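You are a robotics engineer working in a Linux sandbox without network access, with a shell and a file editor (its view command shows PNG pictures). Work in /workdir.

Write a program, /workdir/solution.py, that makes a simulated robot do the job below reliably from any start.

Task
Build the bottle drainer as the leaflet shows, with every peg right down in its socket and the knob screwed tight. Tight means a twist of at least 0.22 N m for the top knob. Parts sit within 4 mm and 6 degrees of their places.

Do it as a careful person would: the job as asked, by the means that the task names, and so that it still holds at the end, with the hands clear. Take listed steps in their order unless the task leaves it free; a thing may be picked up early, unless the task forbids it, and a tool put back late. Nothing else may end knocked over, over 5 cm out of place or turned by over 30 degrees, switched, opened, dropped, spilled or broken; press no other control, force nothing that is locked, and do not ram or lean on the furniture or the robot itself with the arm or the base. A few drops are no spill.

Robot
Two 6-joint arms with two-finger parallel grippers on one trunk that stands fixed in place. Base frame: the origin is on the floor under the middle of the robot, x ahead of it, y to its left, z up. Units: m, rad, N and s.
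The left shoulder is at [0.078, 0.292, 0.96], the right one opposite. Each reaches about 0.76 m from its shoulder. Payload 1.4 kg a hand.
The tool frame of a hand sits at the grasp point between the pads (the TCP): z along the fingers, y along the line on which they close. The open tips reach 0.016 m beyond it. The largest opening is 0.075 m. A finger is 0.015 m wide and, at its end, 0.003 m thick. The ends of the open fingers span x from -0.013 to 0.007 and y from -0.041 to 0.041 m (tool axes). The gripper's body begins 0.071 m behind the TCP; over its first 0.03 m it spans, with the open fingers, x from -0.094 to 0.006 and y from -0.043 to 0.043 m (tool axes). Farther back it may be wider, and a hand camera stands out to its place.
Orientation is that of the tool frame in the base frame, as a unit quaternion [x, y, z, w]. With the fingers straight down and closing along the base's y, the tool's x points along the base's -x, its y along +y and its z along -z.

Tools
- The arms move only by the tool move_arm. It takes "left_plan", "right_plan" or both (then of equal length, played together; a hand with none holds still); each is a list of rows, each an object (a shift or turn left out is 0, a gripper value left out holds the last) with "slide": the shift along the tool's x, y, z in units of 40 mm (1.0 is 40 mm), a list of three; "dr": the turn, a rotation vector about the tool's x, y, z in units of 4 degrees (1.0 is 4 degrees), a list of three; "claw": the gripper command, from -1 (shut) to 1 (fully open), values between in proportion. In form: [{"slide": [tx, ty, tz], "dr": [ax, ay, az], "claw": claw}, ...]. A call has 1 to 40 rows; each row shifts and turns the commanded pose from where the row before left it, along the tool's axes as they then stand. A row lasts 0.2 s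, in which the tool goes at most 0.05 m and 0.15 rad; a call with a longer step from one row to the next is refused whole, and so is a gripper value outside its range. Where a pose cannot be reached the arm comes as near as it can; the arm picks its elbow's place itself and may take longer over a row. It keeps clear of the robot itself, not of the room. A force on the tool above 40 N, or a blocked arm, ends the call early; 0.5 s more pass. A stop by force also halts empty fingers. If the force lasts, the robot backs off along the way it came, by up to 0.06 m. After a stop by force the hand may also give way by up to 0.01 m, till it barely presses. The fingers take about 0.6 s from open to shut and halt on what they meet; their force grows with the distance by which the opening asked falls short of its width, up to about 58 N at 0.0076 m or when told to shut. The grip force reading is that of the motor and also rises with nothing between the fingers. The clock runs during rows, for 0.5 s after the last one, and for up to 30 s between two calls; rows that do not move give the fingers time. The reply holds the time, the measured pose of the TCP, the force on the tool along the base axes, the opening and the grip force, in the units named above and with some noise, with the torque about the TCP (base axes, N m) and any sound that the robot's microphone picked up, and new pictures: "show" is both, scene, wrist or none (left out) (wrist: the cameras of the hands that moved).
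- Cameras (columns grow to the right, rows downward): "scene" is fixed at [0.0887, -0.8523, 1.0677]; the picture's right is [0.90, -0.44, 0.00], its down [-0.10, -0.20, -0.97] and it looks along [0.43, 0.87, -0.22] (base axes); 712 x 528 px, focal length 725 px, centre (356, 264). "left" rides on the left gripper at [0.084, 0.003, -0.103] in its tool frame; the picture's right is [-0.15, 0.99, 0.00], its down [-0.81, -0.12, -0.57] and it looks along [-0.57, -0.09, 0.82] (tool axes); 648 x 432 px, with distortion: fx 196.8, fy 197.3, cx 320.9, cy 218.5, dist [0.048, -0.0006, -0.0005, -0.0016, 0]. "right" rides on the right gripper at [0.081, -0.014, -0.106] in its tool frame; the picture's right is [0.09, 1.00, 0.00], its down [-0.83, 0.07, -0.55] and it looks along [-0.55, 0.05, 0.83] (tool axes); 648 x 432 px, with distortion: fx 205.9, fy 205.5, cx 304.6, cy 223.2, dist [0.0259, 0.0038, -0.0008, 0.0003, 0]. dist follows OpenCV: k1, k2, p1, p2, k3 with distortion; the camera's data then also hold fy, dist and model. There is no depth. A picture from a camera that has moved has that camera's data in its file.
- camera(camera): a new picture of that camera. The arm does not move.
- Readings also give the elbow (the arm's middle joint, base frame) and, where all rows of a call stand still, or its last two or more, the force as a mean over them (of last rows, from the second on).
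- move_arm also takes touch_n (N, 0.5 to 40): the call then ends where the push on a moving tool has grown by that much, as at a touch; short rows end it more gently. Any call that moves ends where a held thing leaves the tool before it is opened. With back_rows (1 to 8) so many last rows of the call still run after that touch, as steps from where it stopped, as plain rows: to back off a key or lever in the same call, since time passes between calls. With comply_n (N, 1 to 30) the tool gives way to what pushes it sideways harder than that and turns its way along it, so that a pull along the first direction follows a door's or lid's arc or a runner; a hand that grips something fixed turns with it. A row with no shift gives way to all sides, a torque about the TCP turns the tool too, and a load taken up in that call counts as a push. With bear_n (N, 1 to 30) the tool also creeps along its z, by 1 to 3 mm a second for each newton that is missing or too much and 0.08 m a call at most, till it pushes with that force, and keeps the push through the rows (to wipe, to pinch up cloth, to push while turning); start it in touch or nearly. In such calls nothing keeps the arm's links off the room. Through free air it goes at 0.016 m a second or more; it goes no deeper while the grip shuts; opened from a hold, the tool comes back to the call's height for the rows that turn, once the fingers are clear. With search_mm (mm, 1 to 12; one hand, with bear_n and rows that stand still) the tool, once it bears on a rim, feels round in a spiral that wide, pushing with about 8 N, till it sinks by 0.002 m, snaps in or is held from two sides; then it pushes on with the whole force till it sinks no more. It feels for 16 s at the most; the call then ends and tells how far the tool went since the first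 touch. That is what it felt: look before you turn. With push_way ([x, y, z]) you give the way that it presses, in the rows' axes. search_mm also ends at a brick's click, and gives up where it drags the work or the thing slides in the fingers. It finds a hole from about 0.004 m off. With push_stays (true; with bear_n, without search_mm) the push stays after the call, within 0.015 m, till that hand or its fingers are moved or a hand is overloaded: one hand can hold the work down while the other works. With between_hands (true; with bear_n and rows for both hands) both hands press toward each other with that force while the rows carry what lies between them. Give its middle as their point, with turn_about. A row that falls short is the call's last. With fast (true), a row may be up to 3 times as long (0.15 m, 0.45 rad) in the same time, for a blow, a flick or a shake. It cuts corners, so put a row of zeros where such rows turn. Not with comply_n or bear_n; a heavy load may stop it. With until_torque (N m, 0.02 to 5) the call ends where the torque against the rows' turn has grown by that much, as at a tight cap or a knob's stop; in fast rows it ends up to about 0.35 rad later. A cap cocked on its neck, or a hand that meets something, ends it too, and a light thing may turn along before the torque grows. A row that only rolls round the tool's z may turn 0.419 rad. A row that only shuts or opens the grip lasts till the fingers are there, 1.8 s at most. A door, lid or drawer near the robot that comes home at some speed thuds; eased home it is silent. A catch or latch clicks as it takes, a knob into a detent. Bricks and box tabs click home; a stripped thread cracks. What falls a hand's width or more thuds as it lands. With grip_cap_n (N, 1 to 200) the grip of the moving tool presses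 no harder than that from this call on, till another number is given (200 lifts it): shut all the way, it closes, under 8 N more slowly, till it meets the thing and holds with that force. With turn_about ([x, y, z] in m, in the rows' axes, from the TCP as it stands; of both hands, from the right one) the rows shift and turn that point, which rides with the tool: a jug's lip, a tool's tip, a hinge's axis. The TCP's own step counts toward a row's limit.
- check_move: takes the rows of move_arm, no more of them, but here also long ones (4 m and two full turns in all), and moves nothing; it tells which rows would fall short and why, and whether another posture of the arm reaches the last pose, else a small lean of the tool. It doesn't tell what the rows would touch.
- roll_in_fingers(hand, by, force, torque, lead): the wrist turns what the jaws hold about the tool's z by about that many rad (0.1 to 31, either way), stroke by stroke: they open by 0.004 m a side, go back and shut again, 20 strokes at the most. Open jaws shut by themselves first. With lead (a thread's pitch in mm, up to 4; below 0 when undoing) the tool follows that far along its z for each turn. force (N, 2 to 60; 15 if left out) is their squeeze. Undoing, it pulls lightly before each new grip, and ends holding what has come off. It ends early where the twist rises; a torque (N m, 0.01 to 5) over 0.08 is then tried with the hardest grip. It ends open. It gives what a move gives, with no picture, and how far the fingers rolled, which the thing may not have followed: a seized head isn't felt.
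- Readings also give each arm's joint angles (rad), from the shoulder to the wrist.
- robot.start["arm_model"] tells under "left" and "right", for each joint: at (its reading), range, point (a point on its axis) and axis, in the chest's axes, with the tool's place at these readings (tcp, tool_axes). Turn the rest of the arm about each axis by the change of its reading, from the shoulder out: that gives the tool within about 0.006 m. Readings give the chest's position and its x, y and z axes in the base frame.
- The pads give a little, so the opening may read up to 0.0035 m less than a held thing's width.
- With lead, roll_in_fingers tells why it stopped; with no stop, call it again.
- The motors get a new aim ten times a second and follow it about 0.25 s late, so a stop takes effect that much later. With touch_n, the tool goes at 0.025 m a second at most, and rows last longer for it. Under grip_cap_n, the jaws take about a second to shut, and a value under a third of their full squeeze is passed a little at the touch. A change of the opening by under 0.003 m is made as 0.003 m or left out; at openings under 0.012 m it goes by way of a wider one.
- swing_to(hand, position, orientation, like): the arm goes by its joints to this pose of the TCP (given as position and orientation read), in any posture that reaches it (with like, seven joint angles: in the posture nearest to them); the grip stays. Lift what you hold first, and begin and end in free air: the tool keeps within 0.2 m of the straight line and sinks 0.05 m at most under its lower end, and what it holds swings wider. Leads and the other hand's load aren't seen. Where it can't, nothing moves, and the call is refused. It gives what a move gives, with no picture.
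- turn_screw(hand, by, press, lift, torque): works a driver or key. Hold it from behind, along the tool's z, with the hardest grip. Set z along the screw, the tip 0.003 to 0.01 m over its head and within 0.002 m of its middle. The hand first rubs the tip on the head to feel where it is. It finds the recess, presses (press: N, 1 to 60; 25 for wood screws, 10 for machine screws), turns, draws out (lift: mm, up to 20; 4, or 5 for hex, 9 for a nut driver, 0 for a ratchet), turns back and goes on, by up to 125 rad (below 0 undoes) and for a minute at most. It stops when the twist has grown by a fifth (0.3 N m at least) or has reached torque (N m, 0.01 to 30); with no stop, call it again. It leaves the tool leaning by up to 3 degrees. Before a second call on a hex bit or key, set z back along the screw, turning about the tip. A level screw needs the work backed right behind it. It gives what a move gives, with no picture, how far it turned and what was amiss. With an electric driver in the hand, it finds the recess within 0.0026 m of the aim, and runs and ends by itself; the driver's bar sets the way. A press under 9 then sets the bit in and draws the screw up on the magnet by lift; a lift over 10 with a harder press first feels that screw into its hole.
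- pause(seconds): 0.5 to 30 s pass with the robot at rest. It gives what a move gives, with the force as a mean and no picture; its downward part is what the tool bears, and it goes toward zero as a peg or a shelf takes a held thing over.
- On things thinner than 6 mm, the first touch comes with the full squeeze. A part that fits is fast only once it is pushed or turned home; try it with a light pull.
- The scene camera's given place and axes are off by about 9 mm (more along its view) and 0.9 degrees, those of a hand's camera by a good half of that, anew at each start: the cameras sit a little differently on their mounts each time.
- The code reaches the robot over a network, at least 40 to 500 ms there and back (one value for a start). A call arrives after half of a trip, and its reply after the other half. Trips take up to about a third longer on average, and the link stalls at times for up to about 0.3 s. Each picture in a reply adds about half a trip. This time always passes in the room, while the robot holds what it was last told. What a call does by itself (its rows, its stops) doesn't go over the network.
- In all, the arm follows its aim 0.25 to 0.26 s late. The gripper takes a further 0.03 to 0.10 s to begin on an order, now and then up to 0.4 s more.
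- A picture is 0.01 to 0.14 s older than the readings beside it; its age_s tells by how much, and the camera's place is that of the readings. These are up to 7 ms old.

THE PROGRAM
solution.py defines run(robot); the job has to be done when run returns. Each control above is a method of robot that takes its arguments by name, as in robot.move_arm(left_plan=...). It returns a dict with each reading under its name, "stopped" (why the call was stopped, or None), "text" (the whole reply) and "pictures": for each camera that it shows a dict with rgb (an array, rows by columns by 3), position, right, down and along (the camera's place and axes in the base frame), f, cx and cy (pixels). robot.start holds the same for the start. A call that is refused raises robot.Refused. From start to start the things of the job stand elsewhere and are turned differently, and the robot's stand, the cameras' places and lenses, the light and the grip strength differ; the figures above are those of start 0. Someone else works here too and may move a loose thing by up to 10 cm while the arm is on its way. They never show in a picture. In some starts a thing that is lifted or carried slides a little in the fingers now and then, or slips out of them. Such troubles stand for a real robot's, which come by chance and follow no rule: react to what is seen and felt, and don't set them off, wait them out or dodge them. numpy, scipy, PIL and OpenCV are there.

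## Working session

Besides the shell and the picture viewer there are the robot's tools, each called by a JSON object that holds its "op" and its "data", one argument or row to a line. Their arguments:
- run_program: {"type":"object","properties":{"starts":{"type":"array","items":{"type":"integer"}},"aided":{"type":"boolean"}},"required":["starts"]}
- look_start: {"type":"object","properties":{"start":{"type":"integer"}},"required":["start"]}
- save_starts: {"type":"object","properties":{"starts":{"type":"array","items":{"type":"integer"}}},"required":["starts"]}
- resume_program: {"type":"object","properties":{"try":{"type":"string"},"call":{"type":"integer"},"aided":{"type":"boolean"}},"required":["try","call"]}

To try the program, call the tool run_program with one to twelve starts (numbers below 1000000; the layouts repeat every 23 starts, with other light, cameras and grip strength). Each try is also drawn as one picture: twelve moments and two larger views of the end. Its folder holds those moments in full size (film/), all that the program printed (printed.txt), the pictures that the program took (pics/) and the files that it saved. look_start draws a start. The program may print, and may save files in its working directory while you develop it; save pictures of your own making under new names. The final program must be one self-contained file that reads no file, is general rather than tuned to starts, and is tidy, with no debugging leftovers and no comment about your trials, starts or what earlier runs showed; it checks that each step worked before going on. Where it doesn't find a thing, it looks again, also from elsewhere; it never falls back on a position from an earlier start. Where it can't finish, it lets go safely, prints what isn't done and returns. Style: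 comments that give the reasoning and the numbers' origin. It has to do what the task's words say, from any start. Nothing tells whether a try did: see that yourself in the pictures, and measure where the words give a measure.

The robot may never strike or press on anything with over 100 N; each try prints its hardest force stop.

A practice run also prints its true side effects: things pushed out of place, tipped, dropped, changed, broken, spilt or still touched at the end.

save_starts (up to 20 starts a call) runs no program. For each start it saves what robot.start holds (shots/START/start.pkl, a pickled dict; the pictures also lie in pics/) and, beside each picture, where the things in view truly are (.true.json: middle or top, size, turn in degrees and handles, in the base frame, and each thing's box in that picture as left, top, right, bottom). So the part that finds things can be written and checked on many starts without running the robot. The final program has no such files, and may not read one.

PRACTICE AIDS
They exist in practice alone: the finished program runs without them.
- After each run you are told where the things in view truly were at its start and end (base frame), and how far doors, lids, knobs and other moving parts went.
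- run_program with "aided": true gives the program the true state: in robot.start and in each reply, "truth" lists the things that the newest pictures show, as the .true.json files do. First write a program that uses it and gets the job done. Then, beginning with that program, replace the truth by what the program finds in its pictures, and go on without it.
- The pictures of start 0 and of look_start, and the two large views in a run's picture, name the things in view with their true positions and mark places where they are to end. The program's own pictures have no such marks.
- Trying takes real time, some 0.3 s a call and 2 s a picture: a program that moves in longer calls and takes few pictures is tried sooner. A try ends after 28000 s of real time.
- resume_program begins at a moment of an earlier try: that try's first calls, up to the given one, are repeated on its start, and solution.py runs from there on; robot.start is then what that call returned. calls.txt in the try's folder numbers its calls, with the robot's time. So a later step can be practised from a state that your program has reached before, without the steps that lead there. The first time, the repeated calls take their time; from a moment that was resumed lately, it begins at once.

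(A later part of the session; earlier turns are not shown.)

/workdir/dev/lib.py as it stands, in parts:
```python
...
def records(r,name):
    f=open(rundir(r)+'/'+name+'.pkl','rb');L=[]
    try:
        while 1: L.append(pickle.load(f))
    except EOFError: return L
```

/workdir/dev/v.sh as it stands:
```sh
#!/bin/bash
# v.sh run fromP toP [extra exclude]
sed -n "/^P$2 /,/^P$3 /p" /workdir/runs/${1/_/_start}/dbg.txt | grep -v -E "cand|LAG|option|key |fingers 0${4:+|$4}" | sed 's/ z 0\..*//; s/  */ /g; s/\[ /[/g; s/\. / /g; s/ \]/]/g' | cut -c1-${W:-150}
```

```bash
cd /workdir && cat src/55_bodies.py src/60_scene.py
```

```text
# ---------------------------------------------------------------- what the belief describes
# Each body has pose(), and motion(): how that pose depends on the belief, as seven rows (shift at
# the base's origin, turn, change of scale about that origin).

class Table:
    def __init__(self, belief):
        # First guesses only (a usual table, parts of nominal size); the pictures give both.
        self.belief, self.at, self.scale_at = belief, belief.add([0.025], 0.72), belief.add([0.05], 1.0)

    @property
    def height(self):
        return self.belief.x[self.at][0]

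    @property
    def scale(self):
        return self.belief.x[self.scale_at][0]

    def pose(self):
        return shift(self.height * EZ)

    def motion(self):
        M = np.zeros((7, len(self.belief.x)))
        M[2, self.at] = 1
        return M


def spread(across, along, tilt, yaw):
    """Standard deviations of a pose: mm across and along z, degrees of tilt and about z."""
    return np.r_[mm(across, across, along), np.array([tilt, tilt, yaw]) * DEG]


class Thing:
    """A part that stands on the table, sits on another part or is held by a hand: its parent."""

    halo = 0.5 * MM

    def __init__(self, table, name):
        self.table, self.belief, self.name, self.shape = table, table.belief, name, SHAPES[name]
        self.at, self.parent, self.local = self.belief.add(np.zeros(6)), None, np.eye(4)
        self.lost = False       # a picture has shown that it isn't where it is believed to be

    def put(self, parent, local, sigma, pivot=None):
        self.parent, self.local = parent, local
        self.belief.forget(self.at)
        self.loosen(sigma, pivot)

    def loosen(self, sigma, pivot=None):
        """Adds doubt, in the parent's axes; the turns are about the pivot, or about its own foot."""
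        arm = np.zeros(3) if pivot is None else pivot - self.in_parent()[:3, 3]
        self.belief.loosen(self.at, adjoint(shift(arm)) * sigma)

    def face(self, yaw, sigma):
        """Sets its turn about the parent's z anew."""
        self.local = pose(rot(yaw * EZ), self.local[:3, 3])
        self.belief.forget(self.at.stop - 1)
        self.loosen(np.r_[np.zeros(5), sigma])

    def pass_to(self, parent):
        """Gives it a new parent where it is, keeping what is known of its pose."""
        T, before = self.pose(), self.motion()
        self.parent, self.local = parent, rigid(inv(parent.pose()) @ T)
        self.belief.x[self.at] = 0
        after = self.motion()
        own, after[:, self.at] = after[:6, self.at].copy(), 0
        A, P = np.linalg.solve(own, (before - after)[:6]), self.belief.P
        P[self.at] = A @ P
        P[:, self.at] = P @ A.T

    @property
    def base(self):
        """The table or the hand that bears it in the end; None while it isn't found."""
        return self.parent.base if isinstance(self.parent, Thing) else self.parent

    def rides_on(self, other):
        return self is other or isinstance(self.parent, Thing) and self.parent.rides_on(other)

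    def in_parent(self):
        x = self.belief.x[self.at]
        return pose(rot(x[3:]) @ self.local[:3, :3], self.local[:3, 3] + x[:3])

    def pose(self):
        T = self.parent.pose() @ self.in_parent()
        return T if isinstance(self.parent, Thing) else T @ zoom(self.table.scale)

    def motion(self):
        M, foot = self.parent.motion(), self.pose()[:3, 3]
        M[:6, self.at] = adjoint(pose(rigid(self.parent.pose())[:3, :3], foot))
        if not isinstance(self.parent, Thing):
            M[:, self.table.scale_at.start] = np.r_[-foot, 0, 0, 0, 1] / self.table.scale
        return M


class Hand:
    """Where a hand truly is: its motors' angles plus the errors that the pictures reveal.

    The sizes of these errors come from fitting this model to pictures taken in many postures.
    """

    FLEX = np.array([0, 0.86, 0.4, 5.5, 14, 0]) * 1e-3      # rad per N m of the arm's own weight
    PLAY = np.array([2.4, 0.7, 0.2, 0.3, 0.7, 0.8]) * 1e-3  # rad that a link trails its motor
    WOBBLE = np.array([0.8, 1.0, 1.0, 1.8, 1.8, 1.8]) * 1e-3    # what is left, changing with the posture
    MOST = 0.15     # rad: the amendment grows as the elbow straightens, and is cut short at this size
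    halo = 1.5 * MM

    def __init__(self, belief, side):
        self.belief, self.side = belief, side
        self.offsets, self.wobble = belief.add([0.035, 0.008, 0.009, 0.045, 0.022, 0.04]), belief.add(self.WOBBLE)
        # The readings are amended as if the arm's base stood elsewhere, such that in spite of the
        # joints' offsets the TCP is about right while the hand points down.
        self.footing = belief.add([0.002, 0.003, 0.002, 0.004, 0.007, 0.005], [0, 0, 0, 0, -0.021, 0])
        for part, joint, lever in ((0, 2, 0.24), (0, 3, 0.24), (2, 3, -0.044), (5, 0, -side), (5, 4, 0.33 * side)):
            belief.tie(self.footing.start + part, self.offsets.start + joint, lever)
        self.motors, self.drive, self.gap = np.zeros(6), np.zeros(6), OPEN
        self.sag, self.known = np.zeros(6), (None, None, None)

    def moved(self, motors, drive, torques=0.0):
        """Takes new motor angles, the way (-1 to 1) in which each leans on its link, and what it exerts."""
        keep = 0.97 * np.exp(-np.abs(motors - self.motors).sum() / 0.8)
        self.belief.forget(self.wobble, keep)
        self.belief.loosen(self.wobble, np.diag(self.WOBBLE) * np.sqrt(1 - keep ** 2))
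        self.motors, self.drive, self.sag = motors, drive, self.flex(motors, torques)

    def loosen(self):
        self.belief.loosen(self.wobble, np.diag(6 * self.WOBBLE))

    def flex(self, q, torques):
        return self.FLEX * (weight_torques(self.side, frames(self.side, q)) - torques)

    @property
    def shape(self):
        return hand_shape(int(round(self.gap / MM)))

    def amendment(self, motors):
        """The joints' step that stands in for the displaced base, the share of it that is made, and its map."""
        F, at = frames(self.side, motors), shift(shoulder(self.side))
        footing, inverse = self.belief.x[self.footing], damped_inverse(jacobian(self.side, F))
        move = (at @ nudge(footing) @ inv(at) @ F[6] - F[6])[..., :3, 3:]
        step = (inverse[..., :3] @ move)[..., 0] + inverse[..., 3:] @ footing[3:]
        return step, np.minimum(1, self.MOST / np.abs(step).max(-1, keepdims=True)), inverse

    def motors_for(self, q, rounds=8):
        motors = bare = q - self.belief.x[self.offsets] - self.belief.x[self.wobble]
        for _ in range(rounds):
            step, share, _ = self.amendment(np.nan_to_num(motors))
            motors = bare - share * step
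        return motors

    def posture(self):
        """The links' true angles and poses."""
        x = self.belief.x
        bare = self.motors + x[self.offsets] + x[self.wobble] + self.sag - self.PLAY * self.drive
        key = bare.tobytes() + x[self.footing].tobytes()
        if self.known[0] != key:
            step, share, _ = self.amendment(self.motors)
            self.known = key, bare + share * step, frames(self.side, bare + share * step)
        return self.known[1:]

    @property
    def q(self):
        return self.posture()[0]

    def pose(self, link=6):
        return self.posture()[1][link]

    def solve(self, T):
        return ik(self.side, T)

    def leeway(self, q):
        return np.minimum(leeway(self.motors_for(q - self.sag, 2)), leeway(q) + 0.02)

    def motion(self):
        step, share, inverse = self.amendment(self.motors)
        rate, k = inverse @ adjoint(shift(shoulder(self.side) - self.pose()[:3, 3])), np.abs(step).argmax()
        M = np.zeros((7, len(self.belief.x)))
        M[:6, self.offsets] = M[:6, self.wobble] = screws(self.side, self.posture()[1])
        M[:6, self.footing] = M[:6, self.offsets] @ (share * (rate - (share < 1) * np.outer(step / step[k], rate[k])))
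        return M


class Limb:
    """A shape that rides on a link of an arm."""

    halo = 0.0

    def __init__(self, hand, link, shape):
        self.hand, self.link, self.shape, self.motion = hand, link, shape, hand.motion

    def pose(self):
        return self.hand.pose(self.link)


class Camera:
    """A hand's camera; it sits some millimetres and tenths of a degree off its stated place."""

    def __init__(self, hand, picture):
        self.hand, self.at = hand, hand.belief.add([0.003, 0.003, 0.005, 0.005, 0.005, 0.005])
        axes = Rotation.from_matrix(np.array([picture[k] for k in ('right', 'down', 'along')]).T)
        self.mount = inv(fk(hand.side, hand.motors)) @ pose(axes.as_matrix(), picture['position'])
        # Its housing, and the bar that carries it from the gripper's motor.
        lens, root = self.mount[:3, 3], mm(-14, 0, -110)
        housing = lens - 12 * MM * self.mount[:3, 2]
        self.shape = Shape()
        self.shape.box(housing - 18 * MM, housing + 18 * MM)
        self.shape.solid([p + mm(0, y, z) for p in (root, housing) for y in (-9, 9) for z in (-9, 9)])
        self.shape.beads(root, housing, 9 * MM)
        self.shape.beads(housing, housing, 24 * MM)

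    def pose(self):
        return self.hand.pose() @ self.mount @ nudge(self.hand.belief.x[self.at])

    def motion(self):
        M = self.hand.motion()
        M[:6, self.at] = adjoint(self.pose())
        return M


# ---------------------------------------------------------------- finding and following things

WORK_REACH = 0.82       # no part farther than this from both shoulders can be taken
STANDING = spread(60, 0.15, 0.05, 12)       # on the table, anywhere near
IN_RACK = spread(0.3, 0.3, 0.5, 0)
SLID = np.r_[mm(4, 0.3, 4), np.array([1.5, 8, 1.5]) * DEG]      # between the pads, in the tool's axes


def colour_masks(view, grey):
    """Which pixels have which material's colour, judged against the grey of the table.

    Taking ratios to the table removes the camera's colour cast and the strength of the light.
    """
    r, g, b = np.moveaxis(np.log((view.smooth + 10) / (grey + 10)), 2, 0)
    light, warm = (r + g + b) / 3, r - b
    plain = (np.abs(warm) < 0.3) & (np.abs(r - g) < 0.2) & (np.abs(b - g) < 0.25)
    wood = (warm > 0.22) & (r - g > 0.03) & (r - g < 0.6) & (g - b > 0.1)
    return {'red hub': r - g > 0.65, 'green hub': (g - r > 0.22) & (g - b > 0.12),
            'dish': plain & (light > 0.35), 'knob': plain & (light < -0.45),
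            'rack': wood & (light > -1.0), 'peg': wood & (light > -0.4), 'spacer': wood & (light > -0.5),
            'table': plain & (np.abs(warm) < 0.18) & (light > -0.7) & (light < 0.3)}


def templates(thing):
    """The ways a thing may stand, each with points inside it and points on the table around it."""
    name, ring = thing.name, Shape.ring(12)
    if name == 'dish':
        return [(T, np.vstack([0.05 * ring, 0.095 * ring]) + 0.02 * EZ, 0.14 * ring + 0.02 * EZ)
                for T in hinge(2, heading(thing.local) + np.array([0, -20, 20] if thing.parent else [0]) * DEG)]
    if name == 'rack':
        top = np.array([mm(x, y, 28) for x in (0, -36, 36) for y in (0, -56, -28, 28, 56)])
        around = np.clip(ring * 0.12, mm(-62, -82, 0), mm(62, 82, 0)) + 0.014 * EZ
        return [(T, apply(T, top), apply(T, around)) for T in hinge(2, np.arange(0, 360, 15) * DEG)]
    core = SHAPES[name].balls[:, :3]
    if name in MOUTHS:
        return [(T, apply(T, core), 0.07 * ring + 0.02 * EZ) for T in hinge(2, np.arange(0, 60, 15) * DEG)]
    core = np.vstack([core, *(p + 0.009 * ring[::3] for p in core)])
    return [(np.eye(4), core, 0.034 * ring + 0.015 * EZ)]


def enough(thing):
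    """The share of its edges that a thing shows at the least; a hub's own faces differ little in shade."""
    return 0.34 if thing.name in MOUTHS else 0.47


class Scene:
    """The things of the job and where they are believed to be."""

    def __init__(self):
        self.belief = Belief()
        self.table = Table(self.belief)
        names = ['dish', 'green hub', 'red hub', 'spacer', 'knob'] + ['rack'] * 2 + ['peg'] * 12
        self.things = [Thing(self.table, name) for name in names]
        self.dish, self.green, self.red, self.spacer, self.knob = self.things[:5]
        self.racks, self.pegs = self.things[5:7], self.things[7:]
        for k, peg in enumerate(self.pegs):
            peg.put(self.racks[k // 6], RACK_HOLES[k % 6], IN_RACK)
        self.cameras, self.surveyed = [], False
        x, y = np.mgrid[0.17:0.88:0.006, -0.72:0.72:0.006].reshape(2, -1)
        self.cells = np.c_[x, y, 0 * x][np.hypot(x - 0.06, np.abs(y) - 0.3) < WORK_REACH]

    def known(self):
        return [t for t in self.things if t.base]

    def located(self, thing):
        return thing.base is not None and not self.root(thing).lost

    def group(self, thing):
        return [t for t in self.things if t.rides_on(thing)]

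    def hiders(self, view):
        """All that can block a camera's view."""
        other = next(c for c in self.cameras if c is not view.camera)
        limbs = [Limb(other.hand, k, shape) for k, shape in [*LINKS.items(), (6, other.shape)]]
        return [view.camera.hand, other.hand, *limbs, *self.known()]

    def fit(self, view, things, span=35):
        return Fit(self.belief, view, things, self.hiders(view), span)

    def in_view(self, view, things):
        if not things:
            return []
        return [t for t, seen in zip(things, Outline(view, things, self.hiders(view)).seen) if seen > 3]

    def follow(self, view):
        """Corrects the belief by a picture, and notes in the view how well each thing shows in it."""
        things, before = self.in_view(view, self.known()), self.belief.save()
        view.report, view.fitted = {}, []
        while things:
            fit = self.fit(view, things)
            view.report.update(zip(things, zip(fit.hits, fit.seen, fit.whole)))
            # What isn't where it should be must not pull the rest off.
            there = [t for t in things if self.support(view, t) > 0.3 and self.support(view, self.root(t)) > 0.33]
            if len(there) == len(things) and fit.score > 0.4:
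                view.fitted = things
                return
            self.belief.restore(before)
            things = there if len(there) < len(things) else []

    def second_try(self, view, before, things, loosen):
        """Fits a view again from an earlier belief with more doubt; keeps that if these things fit much better."""
        def hits():
            return sum(view.report[t][0] for t in things if t in view.fitted)

        first, notes, to_beat = self.belief.save(), (view.report, view.fitted), 1.08 * hits() + 3
        self.belief.restore(before)
        loosen()
        self.follow(view)
        log(1, '   second try', len(things), hits() > to_beat, round(hits()), round(to_beat))
        if hits() < to_beat:
            self.belief.restore(first)
            view.report, view.fitted = notes

    def likeliest(self, view, thing, choices, put, span):
        """Puts a thing in each of several ways, and keeps the one that fits the picture best."""
        before, trials = self.belief.save(), []
        for choice in choices:
            put(choice)
            fit = self.fit(view, self.group(thing), span)
            trials.append((fit.hits.sum() - 0.3 * fit.seen.sum(), thing.local, self.belief.save()))
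            self.belief.restore(before)
        log(1, '   likeliest', thing.name, [round(t[0]) for t in trials])
        _, thing.local, after = max(trials, key=lambda trial: trial[0])
        self.belief.restore(after)

    @staticmethod
    def root(thing):
        return Scene.root(thing.parent) if isinstance(thing.parent, Thing) else thing

    def tally(self, view, thing):
        return np.sum([view.report.get(t, (0, 0, 0)) for t in self.group(thing)], axis=0)

    def support(self, view, thing):
        """The share of a thing's expected edges, and of those of what it bears, that the view has."""
        hits, seen, _ = self.tally(view, thing)
        return hits / max(seen, 4)

    def shows(self, view, thing, least=None):
        """True if the view shows the thing where it is believed to be, False if not, None if it can't tell."""
        _, seen, whole = self.tally(view, thing)
        if seen < 12 or seen < min(0.4 * whole, 80):
            return None
        return bool(self.support(view, thing) > (least or enough(thing)))

    def update(self, view):
        """Follows the known things in a picture and searches it for those that are missing."""
        standing = [t for t in self.things if t.parent is self.table]
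        for thing in standing:
            thing.loosen(spread(0.2, 0, 0, 0.1))       # so that an early error doesn't stay for good
        before = self.belief.save()
        self.follow(view)
        found, expected, _ = sum((self.tally(view, t) for t in standing), np.zeros(3))
        if found < 0.55 * expected:
            self.second_try(view, before, self.things, view.camera.hand.loosen)
        for thing in self.things:
            if thing.parent is view.camera.hand:
                self.second_try(view, before, [thing], lambda: thing.loosen(SLID, pivot=np.zeros(3)))
        for thing in standing:
            if self.shows(view, thing) is not None:
                thing.lost = not self.shows(view, thing, 0.3)
        self.search(view, [t for t in self.things if not t.parent
                           or t in standing and (t.lost or self.shows(view, t) is False)])

    def unexplained(self, view, skip):
        """Colour masks of the picture, and a mask of what no hand and no known thing covers."""
        to_camera = inv(view.camera.pose())
        px = np.mgrid[0:view.size[0]:3, 0:view.size[1]:3].T + 1.0
        rays = np.dstack([(px - view.centre) / view.f, np.ones(px.shape[:2])])
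        solids = merge(h.shape.placed(to_camera @ h.pose(), 3 * MM) for h in self.hiders(view) if h not in skip)
        free = ~hidden(2 * rays.reshape(-1, 3), solids).reshape(px.shape[:2])
        free = cv2.resize(free.astype(np.uint8), tuple(view.size), interpolation=cv2.INTER_NEAREST) & view.valid
        cells = self.cells[::7]
        cells = cells[(np.abs(cells[:, 0] - 0.55) < 0.22) & (np.abs(cells[:, 1]) < 0.55)]
        px = view.project(apply(to_camera @ self.table.pose(), cells))
        px = px[sample(free, px) > 0]
        grey = np.median(sample(view.smooth, px) if len(px) > 20 else view.smooth.reshape(-1, 3), axis=0)
        return colour_masks(view, grey), free

    def candidates(self, view, name, masks, free, ways):
        """The poses at which the colours suggest such a thing: a few at each of the likeliest places."""
        to_camera = inv(view.camera.pose()) @ self.table.pose()
        layers = (np.dstack([masks[name], masks['table'], free]) & free[..., None]).astype(np.float32)

        def share(cells, points):
            return sample(layers, view.project(apply(to_camera, cells[:, None] + points))).mean(1).T

        scores = np.zeros((len(ways), len(self.cells)))
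        for score, (_, core, around) in zip(scores, ways):
            i = share(self.cells, core[::len(core) // 4])[0] > 0.35
            (inner, _, shown), (outer, table, open_) = share(self.cells[i], core), share(self.cells[i], around)
            score[i] = inner / np.maximum(shown, 0.7) - outer / np.maximum(open_, 0.3) - (table < 0.15)
        for _ in range(4):
            near = norm(self.cells - self.cells[scores.max(0).argmax()]) < norm(ways[0][2]).min()
            local = scores * near
            for k in np.argsort(-local.max(1))[:6]:
                if local[k].max() > max(0.4, local.max() - 0.25):
                    yield local[k].max(), shift(self.cells[local[k].argmax()]) @ ways[k][0]
            scores[:, near] = 0

    def find(self, view, thing, masks, free):
        """Searches a picture for a thing by its colour, and accepts it if its outline fits there too."""
        group, before, was = self.group(thing), self.belief.save(), (thing.parent, thing.local)
        best = None
        for colour, T in self.candidates(view, thing.name, masks, free, templates(thing)):
            thing.put(self.table, T, STANDING)
            fit = self.fit(view, group, span=12 if thing is self.dish else 8)
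            merit = fit.score + 0.2 * colour
            shown = fit.seen.sum() > max(10, 0.65 * Outline(view, group, []).seen.sum(), 0.35 * fit.whole.sum())
            log(2, '   cand', thing.name, T[:2, 3], round(colour, 2), round(fit.score, 2), fit.seen.sum().round(), shown)
            if shown and fit.score > enough(thing) + 0.07 and (best is None or merit > best[0]):
                best = merit, T, self.belief.save(), fit
            self.belief.restore(before)
        thing.parent, thing.local = was
        if best:
            _, thing.local, after, fit = best
            thing.parent, thing.lost = self.table, False
            self.belief.restore(after)
            view.report.update(zip(group, zip(fit.hits, fit.seen, fit.whole)))
            log(1, '   found', thing.name, thing.pose()[:2, 3], round(fit.score, 2))
        return bool(best)

    def search(self, view, wanted):
        """Looks for these things in a picture, the large ones first."""
        wanted, masks = sorted(wanted, key=lambda t: list(SHAPES).index(t.name)), None
        for thing in list(wanted):
            masks = masks or self.unexplained(view, [t for t in self.things if self.root(t) in wanted])
            if self.find(view, thing, *masks):
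                wanted.remove(thing)
                masks = None
```

```bash
cd /workdir && for s in 0 6 10 16; do echo "== $s"; grep -E "TROUBLE|done|turned|likeliest|swing plan|swung|>>" runs/021_start$s/dbg.txt | cut -c1-170 | sed 's/  */ /g' | head -34; done
```

```text
== 0
done raise the hands 7.7
done look over the table 82.4
 likeliest dish [181, 84, 91, 181, 182, 181]
done find the post 101.3
done fit the green hub 159.3
done fit peg 1 in the green hub 206.6
done fit peg 2 in the green hub 258.4
done fit peg 3 in the green hub 306.9
done fit peg 4 in the green hub 360.0
 swing plan dish -120 [0. 0. 0.] left 2.0 0.75 45
 swung [ 0.5 -0.6 -9.9] [-0.09 -0.14 0.31] 0.0188
 likeliest dish [-51, 84, 250, 264, 265, 258, -36, 271, 287, 287]
 turned 1 [0.528 0.066]
 swing plan dish -120 [-0. 0. -0.] left 1.7 0.75 45
 swung [ -2.2 -2.7 -11.4] [-0.14 -0.18 0.27] 0.0167
 likeliest dish [-45, 96, 244, 258, 244, 45, -42, 133, 293, 297]
 turned -1 [0.528 0.067]
 swing plan dish -120 [ 0. -0. -0.] left 1.7 0.75 45
 swung [-1.6 -0.8 -9. ] [-0.13 -0.07 0.22] 0.0176
 likeliest dish [-52, 74, 262, 256, 261, 49, -41, 245, 294, 294]
 turned 0 [0.528 0.067]
 swing plan dish -120 [ 0. -0. -0.] left 1.7 0.75 45
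 swung [-3.1 2.5 -6.4] [0.07 0.23 0.3 ] 0.0186
 likeliest dish [-59, 30, 255, 255, 255, 51, -36, -30, 283, 275]
 turned -1 [0.527 0.067]
 >> move_arm 192 ['stops so far: 1, the hardest at 88 N', 'stopped in row 2 (left hand): the force on the tool passed its limit at 88 N (the readings are from after the
 >> swing_to 193 ['stops so far: 1, the hardest at 88 N']
TROUBLE fit peg 5 in the green hub the left arm stopped short (stopped in row 2 (left hand): the force on the tool passed its limit at 88 N (the readings are from after t
 >> move_arm 194 ['stops so far: 1, the hardest at 88 N']
done fit peg 5 in the green hub 537.3
 swing plan dish -120 [ 0.001 -0. 0. ] left 1.7 0.75 45
 >> move_arm 195 ['stops so far: 1, the hardest at 88 N']
 >> move_arm 197 ['stops so far: 1, the hardest at 88 N']
 >> move_arm 199 ['stops so far: 1, the hardest at 88 N']
== 6
done raise the hands 7.1
done look over the table 76.0
 likeliest dish [155, 156, 156, 155, 155, 156]
done find the post 86.5
 swing plan dish 0 [0. 0.04 0. ] right 0.1 1 40
 swung [ -1.4 -10.1 -6.9] [0.11 0.26 0.06] 0.0158
 likeliest dish [164]
 turned -1 [0.501 0.02 ]
done fit the green hub 158.8
TROUBLE fit peg 1 in the green hub the peg does not go in P 38 c 84 Traceback (most recent call last):
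done fit peg 1 in the green hub 251.7
done fit peg 2 in the green hub 296.3
done fit peg 3 in the green hub 339.3
done fit peg 4 in the green hub 385.6
done fit peg 5 in the green hub 442.4
 swing plan dish -90 [-0. 0.018 0. ] right 1.8 1 65
 swung [ 1.7 -3.5 -8.8] [ 0.16 -0.13 0.07] 0.0164
 likeliest dish [-19, 42, 36, 39, 24, 4, -6, 102, 110, 121]
 turned 0 [0.5 0.02]
 swing plan dish -90 [0.001 0.018 0. ] right 1.8 1 65
 swung [ 0.8 -2.2 -9. ] [ 0.13 -0.15 0.07] 0.0167
 likeliest dish [-30, 65, 76, 119, 106, -19, -18, 53, 143, 184]
 turned -3 [0.498 0.021]
 swing plan dish -90 [0.003 0.017 0. ] right 1.3 1 60
 swung [ 0.6 -2.9 -8.2] [ 0.16 -0.08 0.2 ] 0.0164
 likeliest dish [-27, -24, 68, 133, 105, 49, -37, 11, 183, 177]
 turned -2 [0.497 0.021]
 swing plan dish -90 [0.003 0.017 0. ] right 1.1 1 55
 swung [-0.9 -5.7 -7.9] [ 0.24 -0.05 0.26] 0.0167
 likeliest dish [-78, 25, 171, 191, 157, 77, -71, 1, 216, 261]
 turned 0 [0.497 0.021]
TROUBLE fit peg 6 in the green hub the peg can't be fitted as it sits in the fingers P 82 c 226 py", line 2086, in persist
TROUBLE fit peg 6 in the green hub the peg can't be fitted as it sits in the fingers P 82 c 226 py", line 2086, in persist
TROUBLE fit peg 6 in the green hub the peg can't be fitted as it sits in the fingers P 82 c 226 py", line 2086, in persist
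== 10
done raise the hands 6.1
done look over the table 92.5
 likeliest dish [124, 70, 51, 52, 124, 124]
done find the post 110.2
 swing plan dish 0 [0. 0.02 0. ] right 0.1 1 40
 swung [ -2.5 -11.4 -6.2] [0.59 0.19 0.2 ] 0.0169
 likeliest dish [175]
 turned -2 [ 0.46 -0.102]
 swing plan dish 0 [0. 0.02 0. ] right 0.1 1 40
 swung [ -3.6 -12.4 -5.6] [0.6 0.16 0.23] 0.0169
 likeliest dish [172]
 turned -2 [ 0.458 -0.098]
 swing plan dish 0 [0. 0.02 0. ] right 0.1 1 40
 swung [ -3.4 -10.9 -5. ] [0.5 0.11 0.18] 0.0169
 likeliest dish [175]
 turned -2 [ 0.457 -0.093]
done fit the green hub 202.9
done fit peg 1 in the green hub 270.3
done fit peg 2 in the green hub 321.3
done fit peg 3 in the green hub 359.3
done fit peg 4 in the green hub 411.7
done fit peg 5 in the green hub 457.9
 swing plan dish -60 [-0.001 0.011 0. ] right 0.6 1 40
 swung [-0.9 -3.6 -8. ] [0.07 0.05 0.33] 0.0169
 likeliest dish [263, 263, 51, 8, 49, 346, 346]
 turned 0 [ 0.458 -0.09 ]
 swing plan dish -60 [-0. 0.012 0. ] right 0.3 1 40
 swung [-1.1 -4.5 -7.9] [ 0.27 -0.11 0.41] 0.0169
 likeliest dish [275, 274, 27, 13, 79, 356, 359]
 turned 0 [ 0.458 -0.09 ]
 swing plan dish -60 [-0. 0.012 0. ] right 0.3 1 40
 swung [-2.9 -4.6 -8.6] [ 0.26 -0.01 0.43] 0.0169
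 likeliest dish [262, 263, 39, -34, 52, 350, 350]
 turned 0 [ 0.458 -0.09 ]
== 16
done raise the hands 6.4
done look over the table 66.5
 likeliest dish [152, 152, 46, 46, 152, 152]
done find the post 76.9
done fit the green hub 115.7
done fit peg 1 in the green hub 155.7
done fit peg 2 in the green hub 194.7
done fit peg 3 in the green hub 240.9
 swing plan dish -120 [0. 0. 0.] right 5.8 0.3 55
 swung [-5.2 -2.5 -6.2] [ 0.11 -0.07 0.19] 0.0179
 likeliest dish [20, 36, 274, 274]
 turned 0 [ 0.628 -0.056]
 swing plan dish -120 [-0. -0.001 0. ] right 5.5 0.3 55
 swung [-5. -2.3 -7.1] [-0.09 -0.06 0.09] 0.0179
 likeliest dish [2, 66, 323, 323]
 turned -1 [ 0.628 -0.055]
done fit peg 4 in the green hub 337.8
 swing plan dish -120 [0.004 0. 0. ] right 5.4 0.3 55
 swung [ -1.1 -2.4 -10. ] [-0.09 -0.17 0.12] 0.0173
 likeliest dish [-31, 111, 246, 264]
 turned -3 [ 0.624 -0.055]
 swing plan dish -120 [ 0.004 -0.001 0. ] right 4.5 0.75 70
 swung [ 0.5 -0.3 -8.9] [ 0.04 -0.17 0.21] 0.0166
 likeliest dish [6, 65, 126, 42, 31, -13, -7, 100, 90, 157]
 turned -4 [ 0.62 -0.056]
 swing plan dish -120 [0.007 0. 0. ] right 3.0 0.75 70
 swung [-0.4 -0.7 -8.2] [-0.02 -0.19 0.13] 0.0163
 likeliest dish [20, 20, 94, 69, 71, -38, -8, 64, 134, 130]
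 turned 0 [ 0.621 -0.057]
 swing plan dish -120 [0.007 0.001 0. ] right 3.0 0.75 70
 swung [ 0.8 -0.9 -8.2] [-0.07 -0.16 0.1 ] 0.0166
 likeliest dish [1, 14, 52, 83, 57, -46, -52, 3, 124, 133]
 turned -1 [ 0.619 -0.057]
done fit peg 5 in the green hub 471.8
```

```bash
cd /workdir && grep -n -B14 -A22 "move_arm 192" runs/021_start0/dbg.txt | grep -v -E "LAG|cand" | sed 's/ z 0\..*//; s/  */ /g' | cut -c1-420
```

```text
434- in hand [82.9 0.7 59. ] [-0.82 -0.006 -0.572] x [ 0. 0.7 0. -3. 0.5 4.6] gap 0.012
435- at 30 [-2. -2. 28.8]
437- second try 1 False 74 81
438-P71 c183 t506 left watch<enter<fill [ 0.3 -0.6 -0. ] dis 0.76/504 gre 0.75/235 spa 0.64/40 rac 0.77/249 peg 0.84/85 peg 0.93/45 peg 0.95/36
439- in hand [82.7 0.8 59.5] [-0.817 -0.007 -0.577] x [-0.3 0.8 0.4 -4.3 -4.9 6. ] gap 0.012
440- at 10 [-0.5 -0.5 7.2]
441- in [ 0.8 -0.4 -5.2] [-0.1 -0.6 -0.3] [ 3.5 0.2 -0.6]
442- push 7 [ 1.4 -5.4 -8.1] 30.8 [-0.6 -0.5 6.6]
443- push 10 [ 0.2 -2.8 -9.8] 30.8 [ 1. -2.9 8.9]
444- push 13 [ 0.3 -1.6 -14.5] 30.8 [ 1.5 -2.3 11.9]
445- push 16 [ -2.6 2.4 -26.4] 30.8 [ 0.7 -1.9 10.6]
446- push 19 [ -3.8 4.6 -31.6] 30.8 [-0.2 0.7 18.9]
447- push 22 [ -3.4 3.2 -32.5] 30.8 [-1. 1.8 24.9]
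448: >> move_arm 192 ['stops so far: 1, the hardest at 88 N', 'stopped in row 2 (left hand): the force on the tool passed its limit at 88 N (the readings are from after the stop); the commanded pose is now the measured one']
449- >> swing_to 193 ['stops so far: 1, the hardest at 88 N']
450-TROUBLE fit peg 5 in the green hub the left arm stopped short (stopped in row 2 (left hand): the force on the tool passed its limit at 88 N (the readings are from after the stop); the commanded pose is now the measured one) P 71 c 193 ing)
451- ~~~~~~~~~^^^^^^^^^^^^^^^^^^^^^^^^^^^^^^^^^^^^
452- File "solution.py", line 1321, in play
453- raise Trouble(f'the {self.name} arm stopped short ({reply["stopped"] or "out of reach"})')
454-<run_path>.Trouble: the left arm stopped short (stopped in row 2 (left hand): the force on the tool passed its limit at 88 N (the readings are from after the stop); the commanded pose is now the measured one)
455-
456- >> move_arm 194 ['stops so far: 1, the hardest at 88 N']
458-done fit peg 5 in the green hub 537.3
459- way knob 1.0 1.0
460- way red hub 0.1 0.1
461- way spacer 0.9 0.9
462- costs [np.float64(inf)] ('left', 10)
463- better place [0.16 0.35 0.33 0.4 0.38 0.36 0.32 0.27 0.21 0.06 0.01]
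464- swing plan dish -120 [ 0.001 -0. 0. ] left 1.7 0.75 45
465- >> move_arm 195 ['stops so far: 1, the hardest at 88 N']
467- second try 19 False 287 313
```

```bash
cd /workdir && grep -n -m1 -B16 -A22 "stopped in row" runs/021_start18/dbg.txt | grep -v -E "LAG|cand" | sed 's/ z 0\..*//; s/  */ /g' | cut -c1-320; cat src/50_kin.py | head -150
```

```text
474- second try 1 False 71 81
475-P58 c140 t318 right watch<enter<fill [-0.2 -0.2 0.1] dis 0.69/485 gre 0.66/208 red 0.52/296 kno 0.66/17 rac 0.76/103 peg 0.84/85 peg 0.83/10
476- in hand [69.9 -0.2 61.8] [-0.761 0.003 -0.649] x [-0.2 -0.2 0.4 2. -5. -2.8] gap 0.0114
477- at 30 [ 0.3 -0.2 29.8]
479- second try 1 False 69 78
480-P59 c142 t321 right watch<enter<fill [-0.1 -0.4 -0.1] dis 0.69/546 gre 0.67/263 red 0.58/295 kno 0.66/32 rac 0.74/109 peg 0.87/14 peg 0.81/85 peg 0.94/42
481- in hand [69.9 -0.2 61.8] [-0.762 0.003 -0.648] x [-0.2 -0.2 0.4 2. -4.2 -2.8] gap 0.0114
482- at 10 [ 1.6 -1.5 8.2]
483- in [ 0.2 2.1 -4.9] [ 0.4 -0.2 0.1] [ 4.6 -0.6 0.8]
484- push 7 [-1.5 2.1 -9.7] 28.9 [-1.3 -0.8 5.7]
485- push 10 [ -2.3 0.4 -16. ] 28.9 [1.4 2.1 8.2]
486- push 13 [ -2.2 -1.4 -21. ] 28.9 [ 1.2 1.6 10.5]
487- push 16 [ -2.7 -0.8 -25.6] 28.9 [ 0.7 -0.1 11.8]
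488- push 19 [ -3.5 -1.8 -29.1] 28.9 [ 0. -0.2 18.4]
489- push 22 [ -3.4 -1.7 -29.9] 28.9 [-2.7 -1. 23.3]
490: >> move_arm 151 ['stops so far: 1, the hardest at 61 N', 'stopped in row 3 (right hand): the force on the tool passed its limit at 61 N (the readings are from after the stop); the commanded pose is now the measured one']
491- >> swing_to 152 ['stops so far: 1, the hardest at 61 N']
492-TROUBLE fit peg 5 in the green hub the right arm stopped short (stopped in row 3 (right hand): the force on the tool passed its limit at 61 N (the readings are from after the stop); the commanded pose is now the measured one) P 59 c 152 g)
493- ~~~~~~~~~^^^^^^^^^^^^^^^^^^^^^^^^^^^^^^^^^^^^
494- File "solution.py", line 1321, in play
495- raise Trouble(f'the {self.name} arm stopped short ({reply["stopped"] or "out of reach"})')
496-<run_path>.Trouble: the right arm stopped short (stopped in row 3 (right hand): the force on the tool passed its limit at 61 N (the readings are from after the stop); the commanded pose is now the measured one)
497-
498- >> move_arm 153 ['stops so far: 1, the hardest at 61 N']
500-done fit peg 5 in the green hub 345.1
501- way knob 2.0 2.0
502- way red hub 2.7 2.7
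503- way spacer 0.1 0.1
504- costs [np.float64(3.2)] ('left', 65)
505- better place [0. 0.22 0.42 0.45 0.43 0.39 0.33 0.29 0.19 0.16 0.08]
506- swing plan dish -120 [-0.014 0.004 0. ] right 2.0 0.75 45
507- >> move_arm 154 ['stops so far: 1, the hardest at 61 N']
509- second try 19 True 437 347
# ---------------------------------------------------------------- arm kinematics
# Lengths and joint ranges are those of robot.start["arm_model"]. side is -1 for the left arm and
# +1 for the right one, which mirrors it. The functions take one posture or a whole array of them.

LOW = np.array([-2.583, -1.536, 0.42, -1.536, 0.035, -2.059])   # a straighter elbow can lock
HIGH = np.array([3.019, 2.059, 3.054, 1.536, 3.107, 2.059])
UPPER_ARM, FOREARM, WRIST, CRANK = 0.264, 0.2522, 0.074, 0.2402
TOOL = np.array([0.044, 0, 0.1663])
LEVER = np.array([0.6, 0.6, 0.5, 0.25, 0.2, 0.15])      # about how far each joint is from the hand
STIFFNESS = np.array([80, 80, 80, 10, 10, 10])          # N m/rad: the torque read per rad of lag


def shoulder(side):
    return np.array([0.06, -0.3 * side, 0.96])


def hinge(axis, angle, at=(0, 0, 0)):
    T = np.empty(np.shape(angle) + (4, 4))
    T[...] = shift(at)
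    i, k = (axis + 1) % 3, (axis + 2) % 3
    T[..., i, i] = T[..., k, k] = np.cos(angle)
    T[..., k, i] = np.sin(angle)
    T[..., i, k] = -T[..., k, i]
    return T


def frames(side, q):
    """The poses of the six links and of the tool."""
    q = np.moveaxis(np.asarray(q), -1, 0)
    steps = (hinge(2, side * q[0], shoulder(side)), hinge(1, q[1], 0.02 * EX),
             hinge(1, q[2] - CRANK, UPPER_ARM * EZ), hinge(1, q[3] + CRANK, FOREARM * EZ),
             hinge(0, side * (q[4] - np.pi / 2), WRIST * EZ), hinge(2, side * q[5]), shift(TOOL))
    return list(itertools.accumulate(steps, np.matmul))


def fk(side, q):
    return frames(side, q)[6]


def ik(side, T):
    """Joint angles for a tool pose; NaN where it is out of reach."""
    R = T[..., :3, :3]
    W = T[..., :3, 3] - R @ TOOL - shoulder(side)
    bearing = np.arctan2(W[..., 1], W[..., 0])
    M = hinge(2, -bearing)[..., :3, :3] @ R
    pitch = np.arctan2(M[..., 0, 2], M[..., 2, 2]) % (2 * np.pi)
    r = norm(W[..., :2]) - 0.02 - WRIST * np.sin(pitch)
    z = W[..., 2] - WRIST * np.cos(pitch)
    with np.errstate(invalid='ignore'):
        bend = np.arccos((r * r + z * z - UPPER_ARM ** 2 - FOREARM ** 2) / (2 * UPPER_ARM * FOREARM))
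    lean = np.arctan2(r, z) - np.arctan2(FOREARM * np.sin(bend), UPPER_ARM + FOREARM * np.cos(bend))
    return np.stack([side * bearing, lean, bend + CRANK, pitch - lean - bend - CRANK,
                     np.pi / 2 - side * np.arcsin(np.clip(M[..., 1, 2], -1, 1)),
                     side * np.arctan2(M[..., 1, 0], M[..., 1, 1])], axis=-1)


def leeway(q):
    """How far the posture is from the nearest joint limit; negative beyond it or out of reach."""
    return np.nan_to_num(np.minimum(q - LOW, HIGH - q).min(-1), nan=-1.0)


def stretch(q):
    """1 for a straight elbow, falling to 0 as it bends."""
    return np.exp(-((q[..., 2] - CRANK) / 0.4) ** 2)


def screws(side, F, about=np.zeros(3)):
    """The twist (shift at a point, then turn) of each joint, as columns."""
    axes = np.stack([sign * T[..., :3, k] for T, k, sign in zip(F, (2, 1, 1, 1, 0, 2), (side, 1, 1, 1, side, side))], -1)
    places = np.stack([T[..., :3, 3] - about for T in F[:6]], -1)
    return np.concatenate([np.cross(places, axes, axis=-2), axes], -2)


def jacobian(side, F):
    return screws(side, F, F[6][..., :3, 3])


def damped_inverse(J):
    return np.swapaxes(J, -1, -2) @ inv(J @ np.swapaxes(J, -1, -2) + 1e-4 * np.eye(6))


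def weight_torques(side, F):
    """The torque of the arm's own weight about each joint, from rough masses of a light arm."""
    masses = ((1.4, (0, 0, 0.13)), (1.0, (0, 0, 0.125)), (0.46, (-0.04, 0, 0.06)),
              (0.4, (0, 0, 0.01)), (0.7, (0, 0, 0.07)))
    S, torques = screws(side, F), np.zeros(6)
    for link, (mass, centre) in enumerate(masses, 1):
        weight = -9.81 * mass * EZ
        torques[:link + 1] += np.r_[weight, np.cross(apply(F[link], centre), weight)] @ S[:, :link + 1]
    return torques


# ---------------------------------------------------------------- clearances

def link_shape(a, b, r):
    s = Shape()
    s.beads(a, b, r)
    s.rod(r, -r, norm(b - a) + r, pose(swing(EZ, b - a), a), sides=8)
    return s


LINKS = {1: link_shape(mm(0, 0, 170), mm(0, 0, 264), 0.048),        # upper arm
         2: link_shape(mm(-50, 0, 30), mm(0, 0, 252), 0.042),       # forearm
         3: link_shape(mm(-45, 0, 30), mm(-55, 0, 74), 0.038)}      # wrist motor


def body_shape():
    """The shelf that carries both arms, and the mast behind it."""
    s = Shape()
    s.box((-0.11, -0.46, 0.80), (0.165, 0.46, 0.885))
    s.box((-0.12, -0.05, 0.80), (0.0, 0.05, 1.8))
    for side in (-1, 1):
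        s.rod(0.06, -0.1, 0.05, shift(shoulder(side)))
    return s


BODY = body_shape().placed(np.eye(4))


def carry(T, balls):
    """Balls moved by one pose or by each of an array of poses."""
    X = balls[:, :3] @ np.swapaxes(T[..., :3, :3], -1, -2) + T[..., None, :3, 3]
    return np.concatenate([X, np.broadcast_to(balls[:, 3:], X.shape[:-1] + (1,))], axis=-1)


def distances(A, B):
    """Gaps between each ball of A (any leading shape) and each of B."""
    a, b = A[..., :3], B[:, :3]
    squared = (a * a).sum(-1)[..., None] + (b * b).sum(-1) - 2 * a @ b.T
    return np.sqrt(np.maximum(squared, 0)) - A[..., 3:] - B[:, 3]


def gaps(balls, solids, enough):
    """For each ball its gap to the nearest solid, up to enough."""
    planes, bounds = solids
    flat = balls.reshape(-1, 4)
    out = np.full(len(flat), enough)
    for first in range(0, len(flat), 4000):
        part = flat[first:first + 4000]
        i, k = np.nonzero(distances(part, bounds) < enough)
        beyond = (planes[k, :, :3] @ part[i, :3, None])[..., 0] + planes[k, :, 3]
        np.minimum.at(out, first + i, beyond.max(1, initial=-1) - part[i, 3])
    return out.reshape(balls.shape[:-1])
```

```bash
cd /workdir/dev && cat > t1.py <<'E'
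from lib import *
for r,cs in (('021_0',range(184,195)),('021_18',range(143,154))):
    C=records(r,'calls')
    a='left' if r=='021_0' else 'right'
    for c in cs:
        n,x=C[c]
        if n=='camera': continue
        print(c,n,x['time'],np.array(x[a+'_joint angles']),x[a+'_position'],x[a+'_ft_force'],x[a+'_finger_gap'])
E
OMP_NUM_THREADS=1 python t1.py
```

```text
184 move_arm 510.0 [0.141 0.866 0.    1.237 0.38  1.073 0.223] [0.6024, 0.1333, 0.8618] [3.5, 0.2, -0.6] 0.012
185 move_arm 512.9 [0.145 0.853 0.    1.293 0.309 1.073 0.248] [0.6017, 0.1308, 0.8567] [5.4, 2.8, 7.4] 0.012
186 move_arm 515.8 [0.148 0.885 0.    1.225 0.38  1.072 0.234] [0.6025, 0.1292, 0.8558] [2.8, 1.8, 5.7] 0.012
187 move_arm 518.5 [0.148 0.876 0.    1.244 0.377 1.072 0.229] [0.5986, 0.1294, 0.8543] [6.3, 1.7, 6.7] 0.012
188 move_arm 520.7 [0.152 0.876 0.    1.262 0.367 1.07  0.23 ] [0.5954, 0.1285, 0.8492] [7.6, 3.5, 8.9] 0.012
189 move_arm 522.8 [0.164 0.88  0.    1.285 0.37  1.077 0.23 ] [0.5868, 0.1242, 0.8399] [6.3, 2.9, 8.3] 0.012
190 move_arm 525.5 [0.166 0.866 0.    1.33  0.339 1.079 0.239] [0.5812, 0.1236, 0.8353] [7.6, 7.5, 15.6] 0.012
191 move_arm 528.1 [0.164 0.866 0.    1.344 0.318 1.07  0.248] [0.5805, 0.1237, 0.833] [9.0, 10.2, 20.9] 0.012
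192 move_arm 529.4 [0.201 0.937 0.    1.398 0.387 1.051 0.255] [0.5309, 0.1106, 0.7784] [0.1, 0.0, -0.3] 0.028
193 swing_to 530.7 [0.199 0.935 0.    1.398 0.384 1.051 0.257] [0.5314, 0.1105, 0.7787] [0.3, 0.9, -1.3] 0.028
194 move_arm 537.3 [0.115 0.88  0.    1.124 0.51  1.059 0.206] [0.6082, 0.1469, 0.8811] [-2.7, -0.5, -0.6] 0.028
143 move_arm 323.8 [0.192 0.862 0.    1.251 0.483 1.035 0.131] [0.5679, -0.1094, 0.8514] [4.6, -0.6, 0.8] 0.0114
144 move_arm 326.1 [0.197 0.84  0.    1.314 0.424 1.038 0.147] [0.5636, -0.1076, 0.8472] [5.7, -3.5, 6.8] 0.0114
145 move_arm 328.2 [0.197 0.867 0.    1.262 0.482 1.031 0.136] [0.5632, -0.1071, 0.8454] [1.2, -2.0, 5.4] 0.0114
146 move_arm 330.1 [0.202 0.867 0.    1.283 0.473 1.033 0.134] [0.5585, -0.1052, 0.8399] [5.9, -2.0, 5.9] 0.0114
147 move_arm 331.9 [0.206 0.866 0.    1.302 0.463 1.035 0.138] [0.5547, -0.1046, 0.8348] [6.5, -3.1, 7.9] 0.0114
148 move_arm 333.6 [0.209 0.864 0.    1.328 0.438 1.035 0.148] [0.5516, -0.1028, 0.8304] [5.7, -4.7, 9.2] 0.0114
149 move_arm 335.4 [0.215 0.859 0.    1.346 0.428 1.038 0.147] [0.5481, -0.1017, 0.8273] [8.2, -6.8, 15.0] 0.0114
150 move_arm 337.5 [0.215 0.859 0.    1.353 0.422 1.037 0.148] [0.5468, -0.1014, 0.8259] [8.2, -7.8, 20.6] 0.0114
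151 move_arm 338.4 [0.257 0.923 0.    1.412 0.48  1.033 0.155] [0.4971, -0.0915, 0.7768] [0.3, 0.4, -1.0] 0.0274
152 swing_to 339.2 [0.255 0.925 0.    1.412 0.489 1.033 0.155] [0.4957, -0.0923, 0.7763] [-1.7, -1.4, -0.4] 0.0274
153 move_arm 345.1 [0.173 0.873 0.    1.127 0.618 1.026 0.106] [0.5752, -0.1182, 0.875] [2.1, 0.3, 0.1] 0.0274
```

```bash
cd /workdir && W=170 dev/v.sh 021_6 31 41 "second|in hand|\^|File|raise|~~" | head -70
```

```text
P31 c57 t165 left confirm<grasp<take [0.3 0.2 -0.1] dis 0.72/597 gre 0.68/255 red 0.49/133 spa 0.86/86 kno 0.66/30 rac 0.84/429 rac 0.86/73
P32 c59 t169 left confirm<close_in<grasp [0 -0.2 -0.1] dis 0.74/634 gre 0.70/267 red 0.50/132 spa 0.85/107 kno 0.65/33 rac 0.81/478 rac 0.85/42
 at grasp [1.4 1.3 -1.9]
 shut 0.0118 0.013
P33 c62 t174 left watch<take<fetch [0.1 -0.2 0.2] dis 0.72/592 gre 0.67/253 red 0.50/133 spa 0.87/85 kno 0.66/29 rac 0.83/345 rac 0.88/80 peg 0.95/58
P34 c64 t180 left watch<enter<fill [0.5 0.4 -0.4] dis 0.70/461 gre 0.67/223 red 0.50/112 kno 0.65/21 rac 0.81/234 rac 0.73/294 peg 0.86/57
 at 30 [-1.4 -0.2 29.9]
P35 c66 t184 left watch<enter<fill [-0.1 0.1 -0.1] dis 0.69/435 gre 0.62/206 red 0.50/108 kno 0.64/22 rac 0.83/225 rac 0.71/291 peg 0.87/58
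 at 10 [3.7 0.7 10.6]
 in [2.9 -0.7 -1.7] [-0 -0.3 0.1] [-8.6 7.8 9.4]
 at 10 [0.7 0.4 10.7]
 in [5.6 0.1 -1.7] [-0 -0.6 0.1] [-9.6 8.1 11.1]
P36 c71 t194 left watch<enter<fill [-0 -0 0.] dis 0.70/454 gre 0.63/211 red 0.50/109 kno 0.63/22 rac 0.81/212 rac 0.73/298 peg 0.87/58
 at 10 [-0.4 -0.6 10.7]
 in [4.3 0.4 -1.7] [-0 -0.4 0.2] [-8.1 7.5 10]
 at 10 [0.6 0.4 10.9]
 in [3.3 0.5 -1.7] [0 -0.4 -0.1] [-8.8 7.5 10.2]
P37 c76 t205 left watch<enter<fill [0 0.2 -0] dis 0.69/434 gre 0.63/204 red 0.48/107 kno 0.61/22 rac 0.82/227 rac 0.72/290 peg 0.89/58
 at 10 [5.7 1 8.9]
 in [4 1.1 -1.9] [0.1 -0.5 0.4] [-10.4 7.3 12.1]
 at 10 [-0.2 -4.5 9.6]
 in [3.2 -0.9 -1.7] [-0.1 -0.4 0.8] [-8.8 7 10]
P38 c81 t215 left watch<enter<fill [-0 0.2 0] dis 0.69/437 gre 0.62/209 red 0.49/111 kno 0.62/22 rac 0.82/210 rac 0.71/292 peg 0.87/58
 at 10 [3.3 1.4 9.6]
 in [4.5 1.2 -1.8] [0.1 -0.5 0.3] [-9.3 8.3 11.3]
 at 10 [2 -2.7 9.5]
 in [2.8 -0.7 -1.8] [0.1 -0.2 0.3] [-8.9 7.4 10.7]
TROUBLE fit peg 1 in the green hub the peg does not go in P 38 c 84 Traceback (most recent call last):
 step()
 finish(arm, thing, seat, self.enter(arm, thing, seat))
<run_path>.Trouble: the peg does not go in

P39 c87 t228 left watch<enter<fill [-0.1 -0.9 -0] dis 0.70/473 gre 0.65/229 red 0.50/118 kno 0.60/21 rac 0.82/231 rac 0.72/291 peg 0.78/58
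 at 30 [-2.3 -1.6 32]
P40 c89 t231 left watch<enter<fill [0.2 1 -0] dis 0.69/444 gre 0.63/203 red 0.48/107 kno 0.61/22 rac 0.82/224 rac 0.71/291 peg 0.87/58
 at 10 [4.6 -1.7 9.3]
 in [4.5 -0.1 -1.7] [-0.2 -0.6 0.8] [-10.3 7.9 10.7]
 at 10 [-0.8 -2.6 11.1]
 in [-1.4 0.2 -6.1] [-0.2 0.1 0.2] [-2.3 2.1 2.2]
 push 7 [-1.8 0.7 -29.1] 30.1 [-0.1 0.8 5.2]
 push 10 [-1.8 0.7 -29.5] 30.1 [1.4 0.2 15.3]
P41 c97 t248 left release<fill<persist [-0.2 0.2 -0.1] dis 0.70/528 gre 0.67/294 red 0.51/69 kno 0.67/20 rac 0.75/147 rac 0.76/288 peg 0.88/72
```

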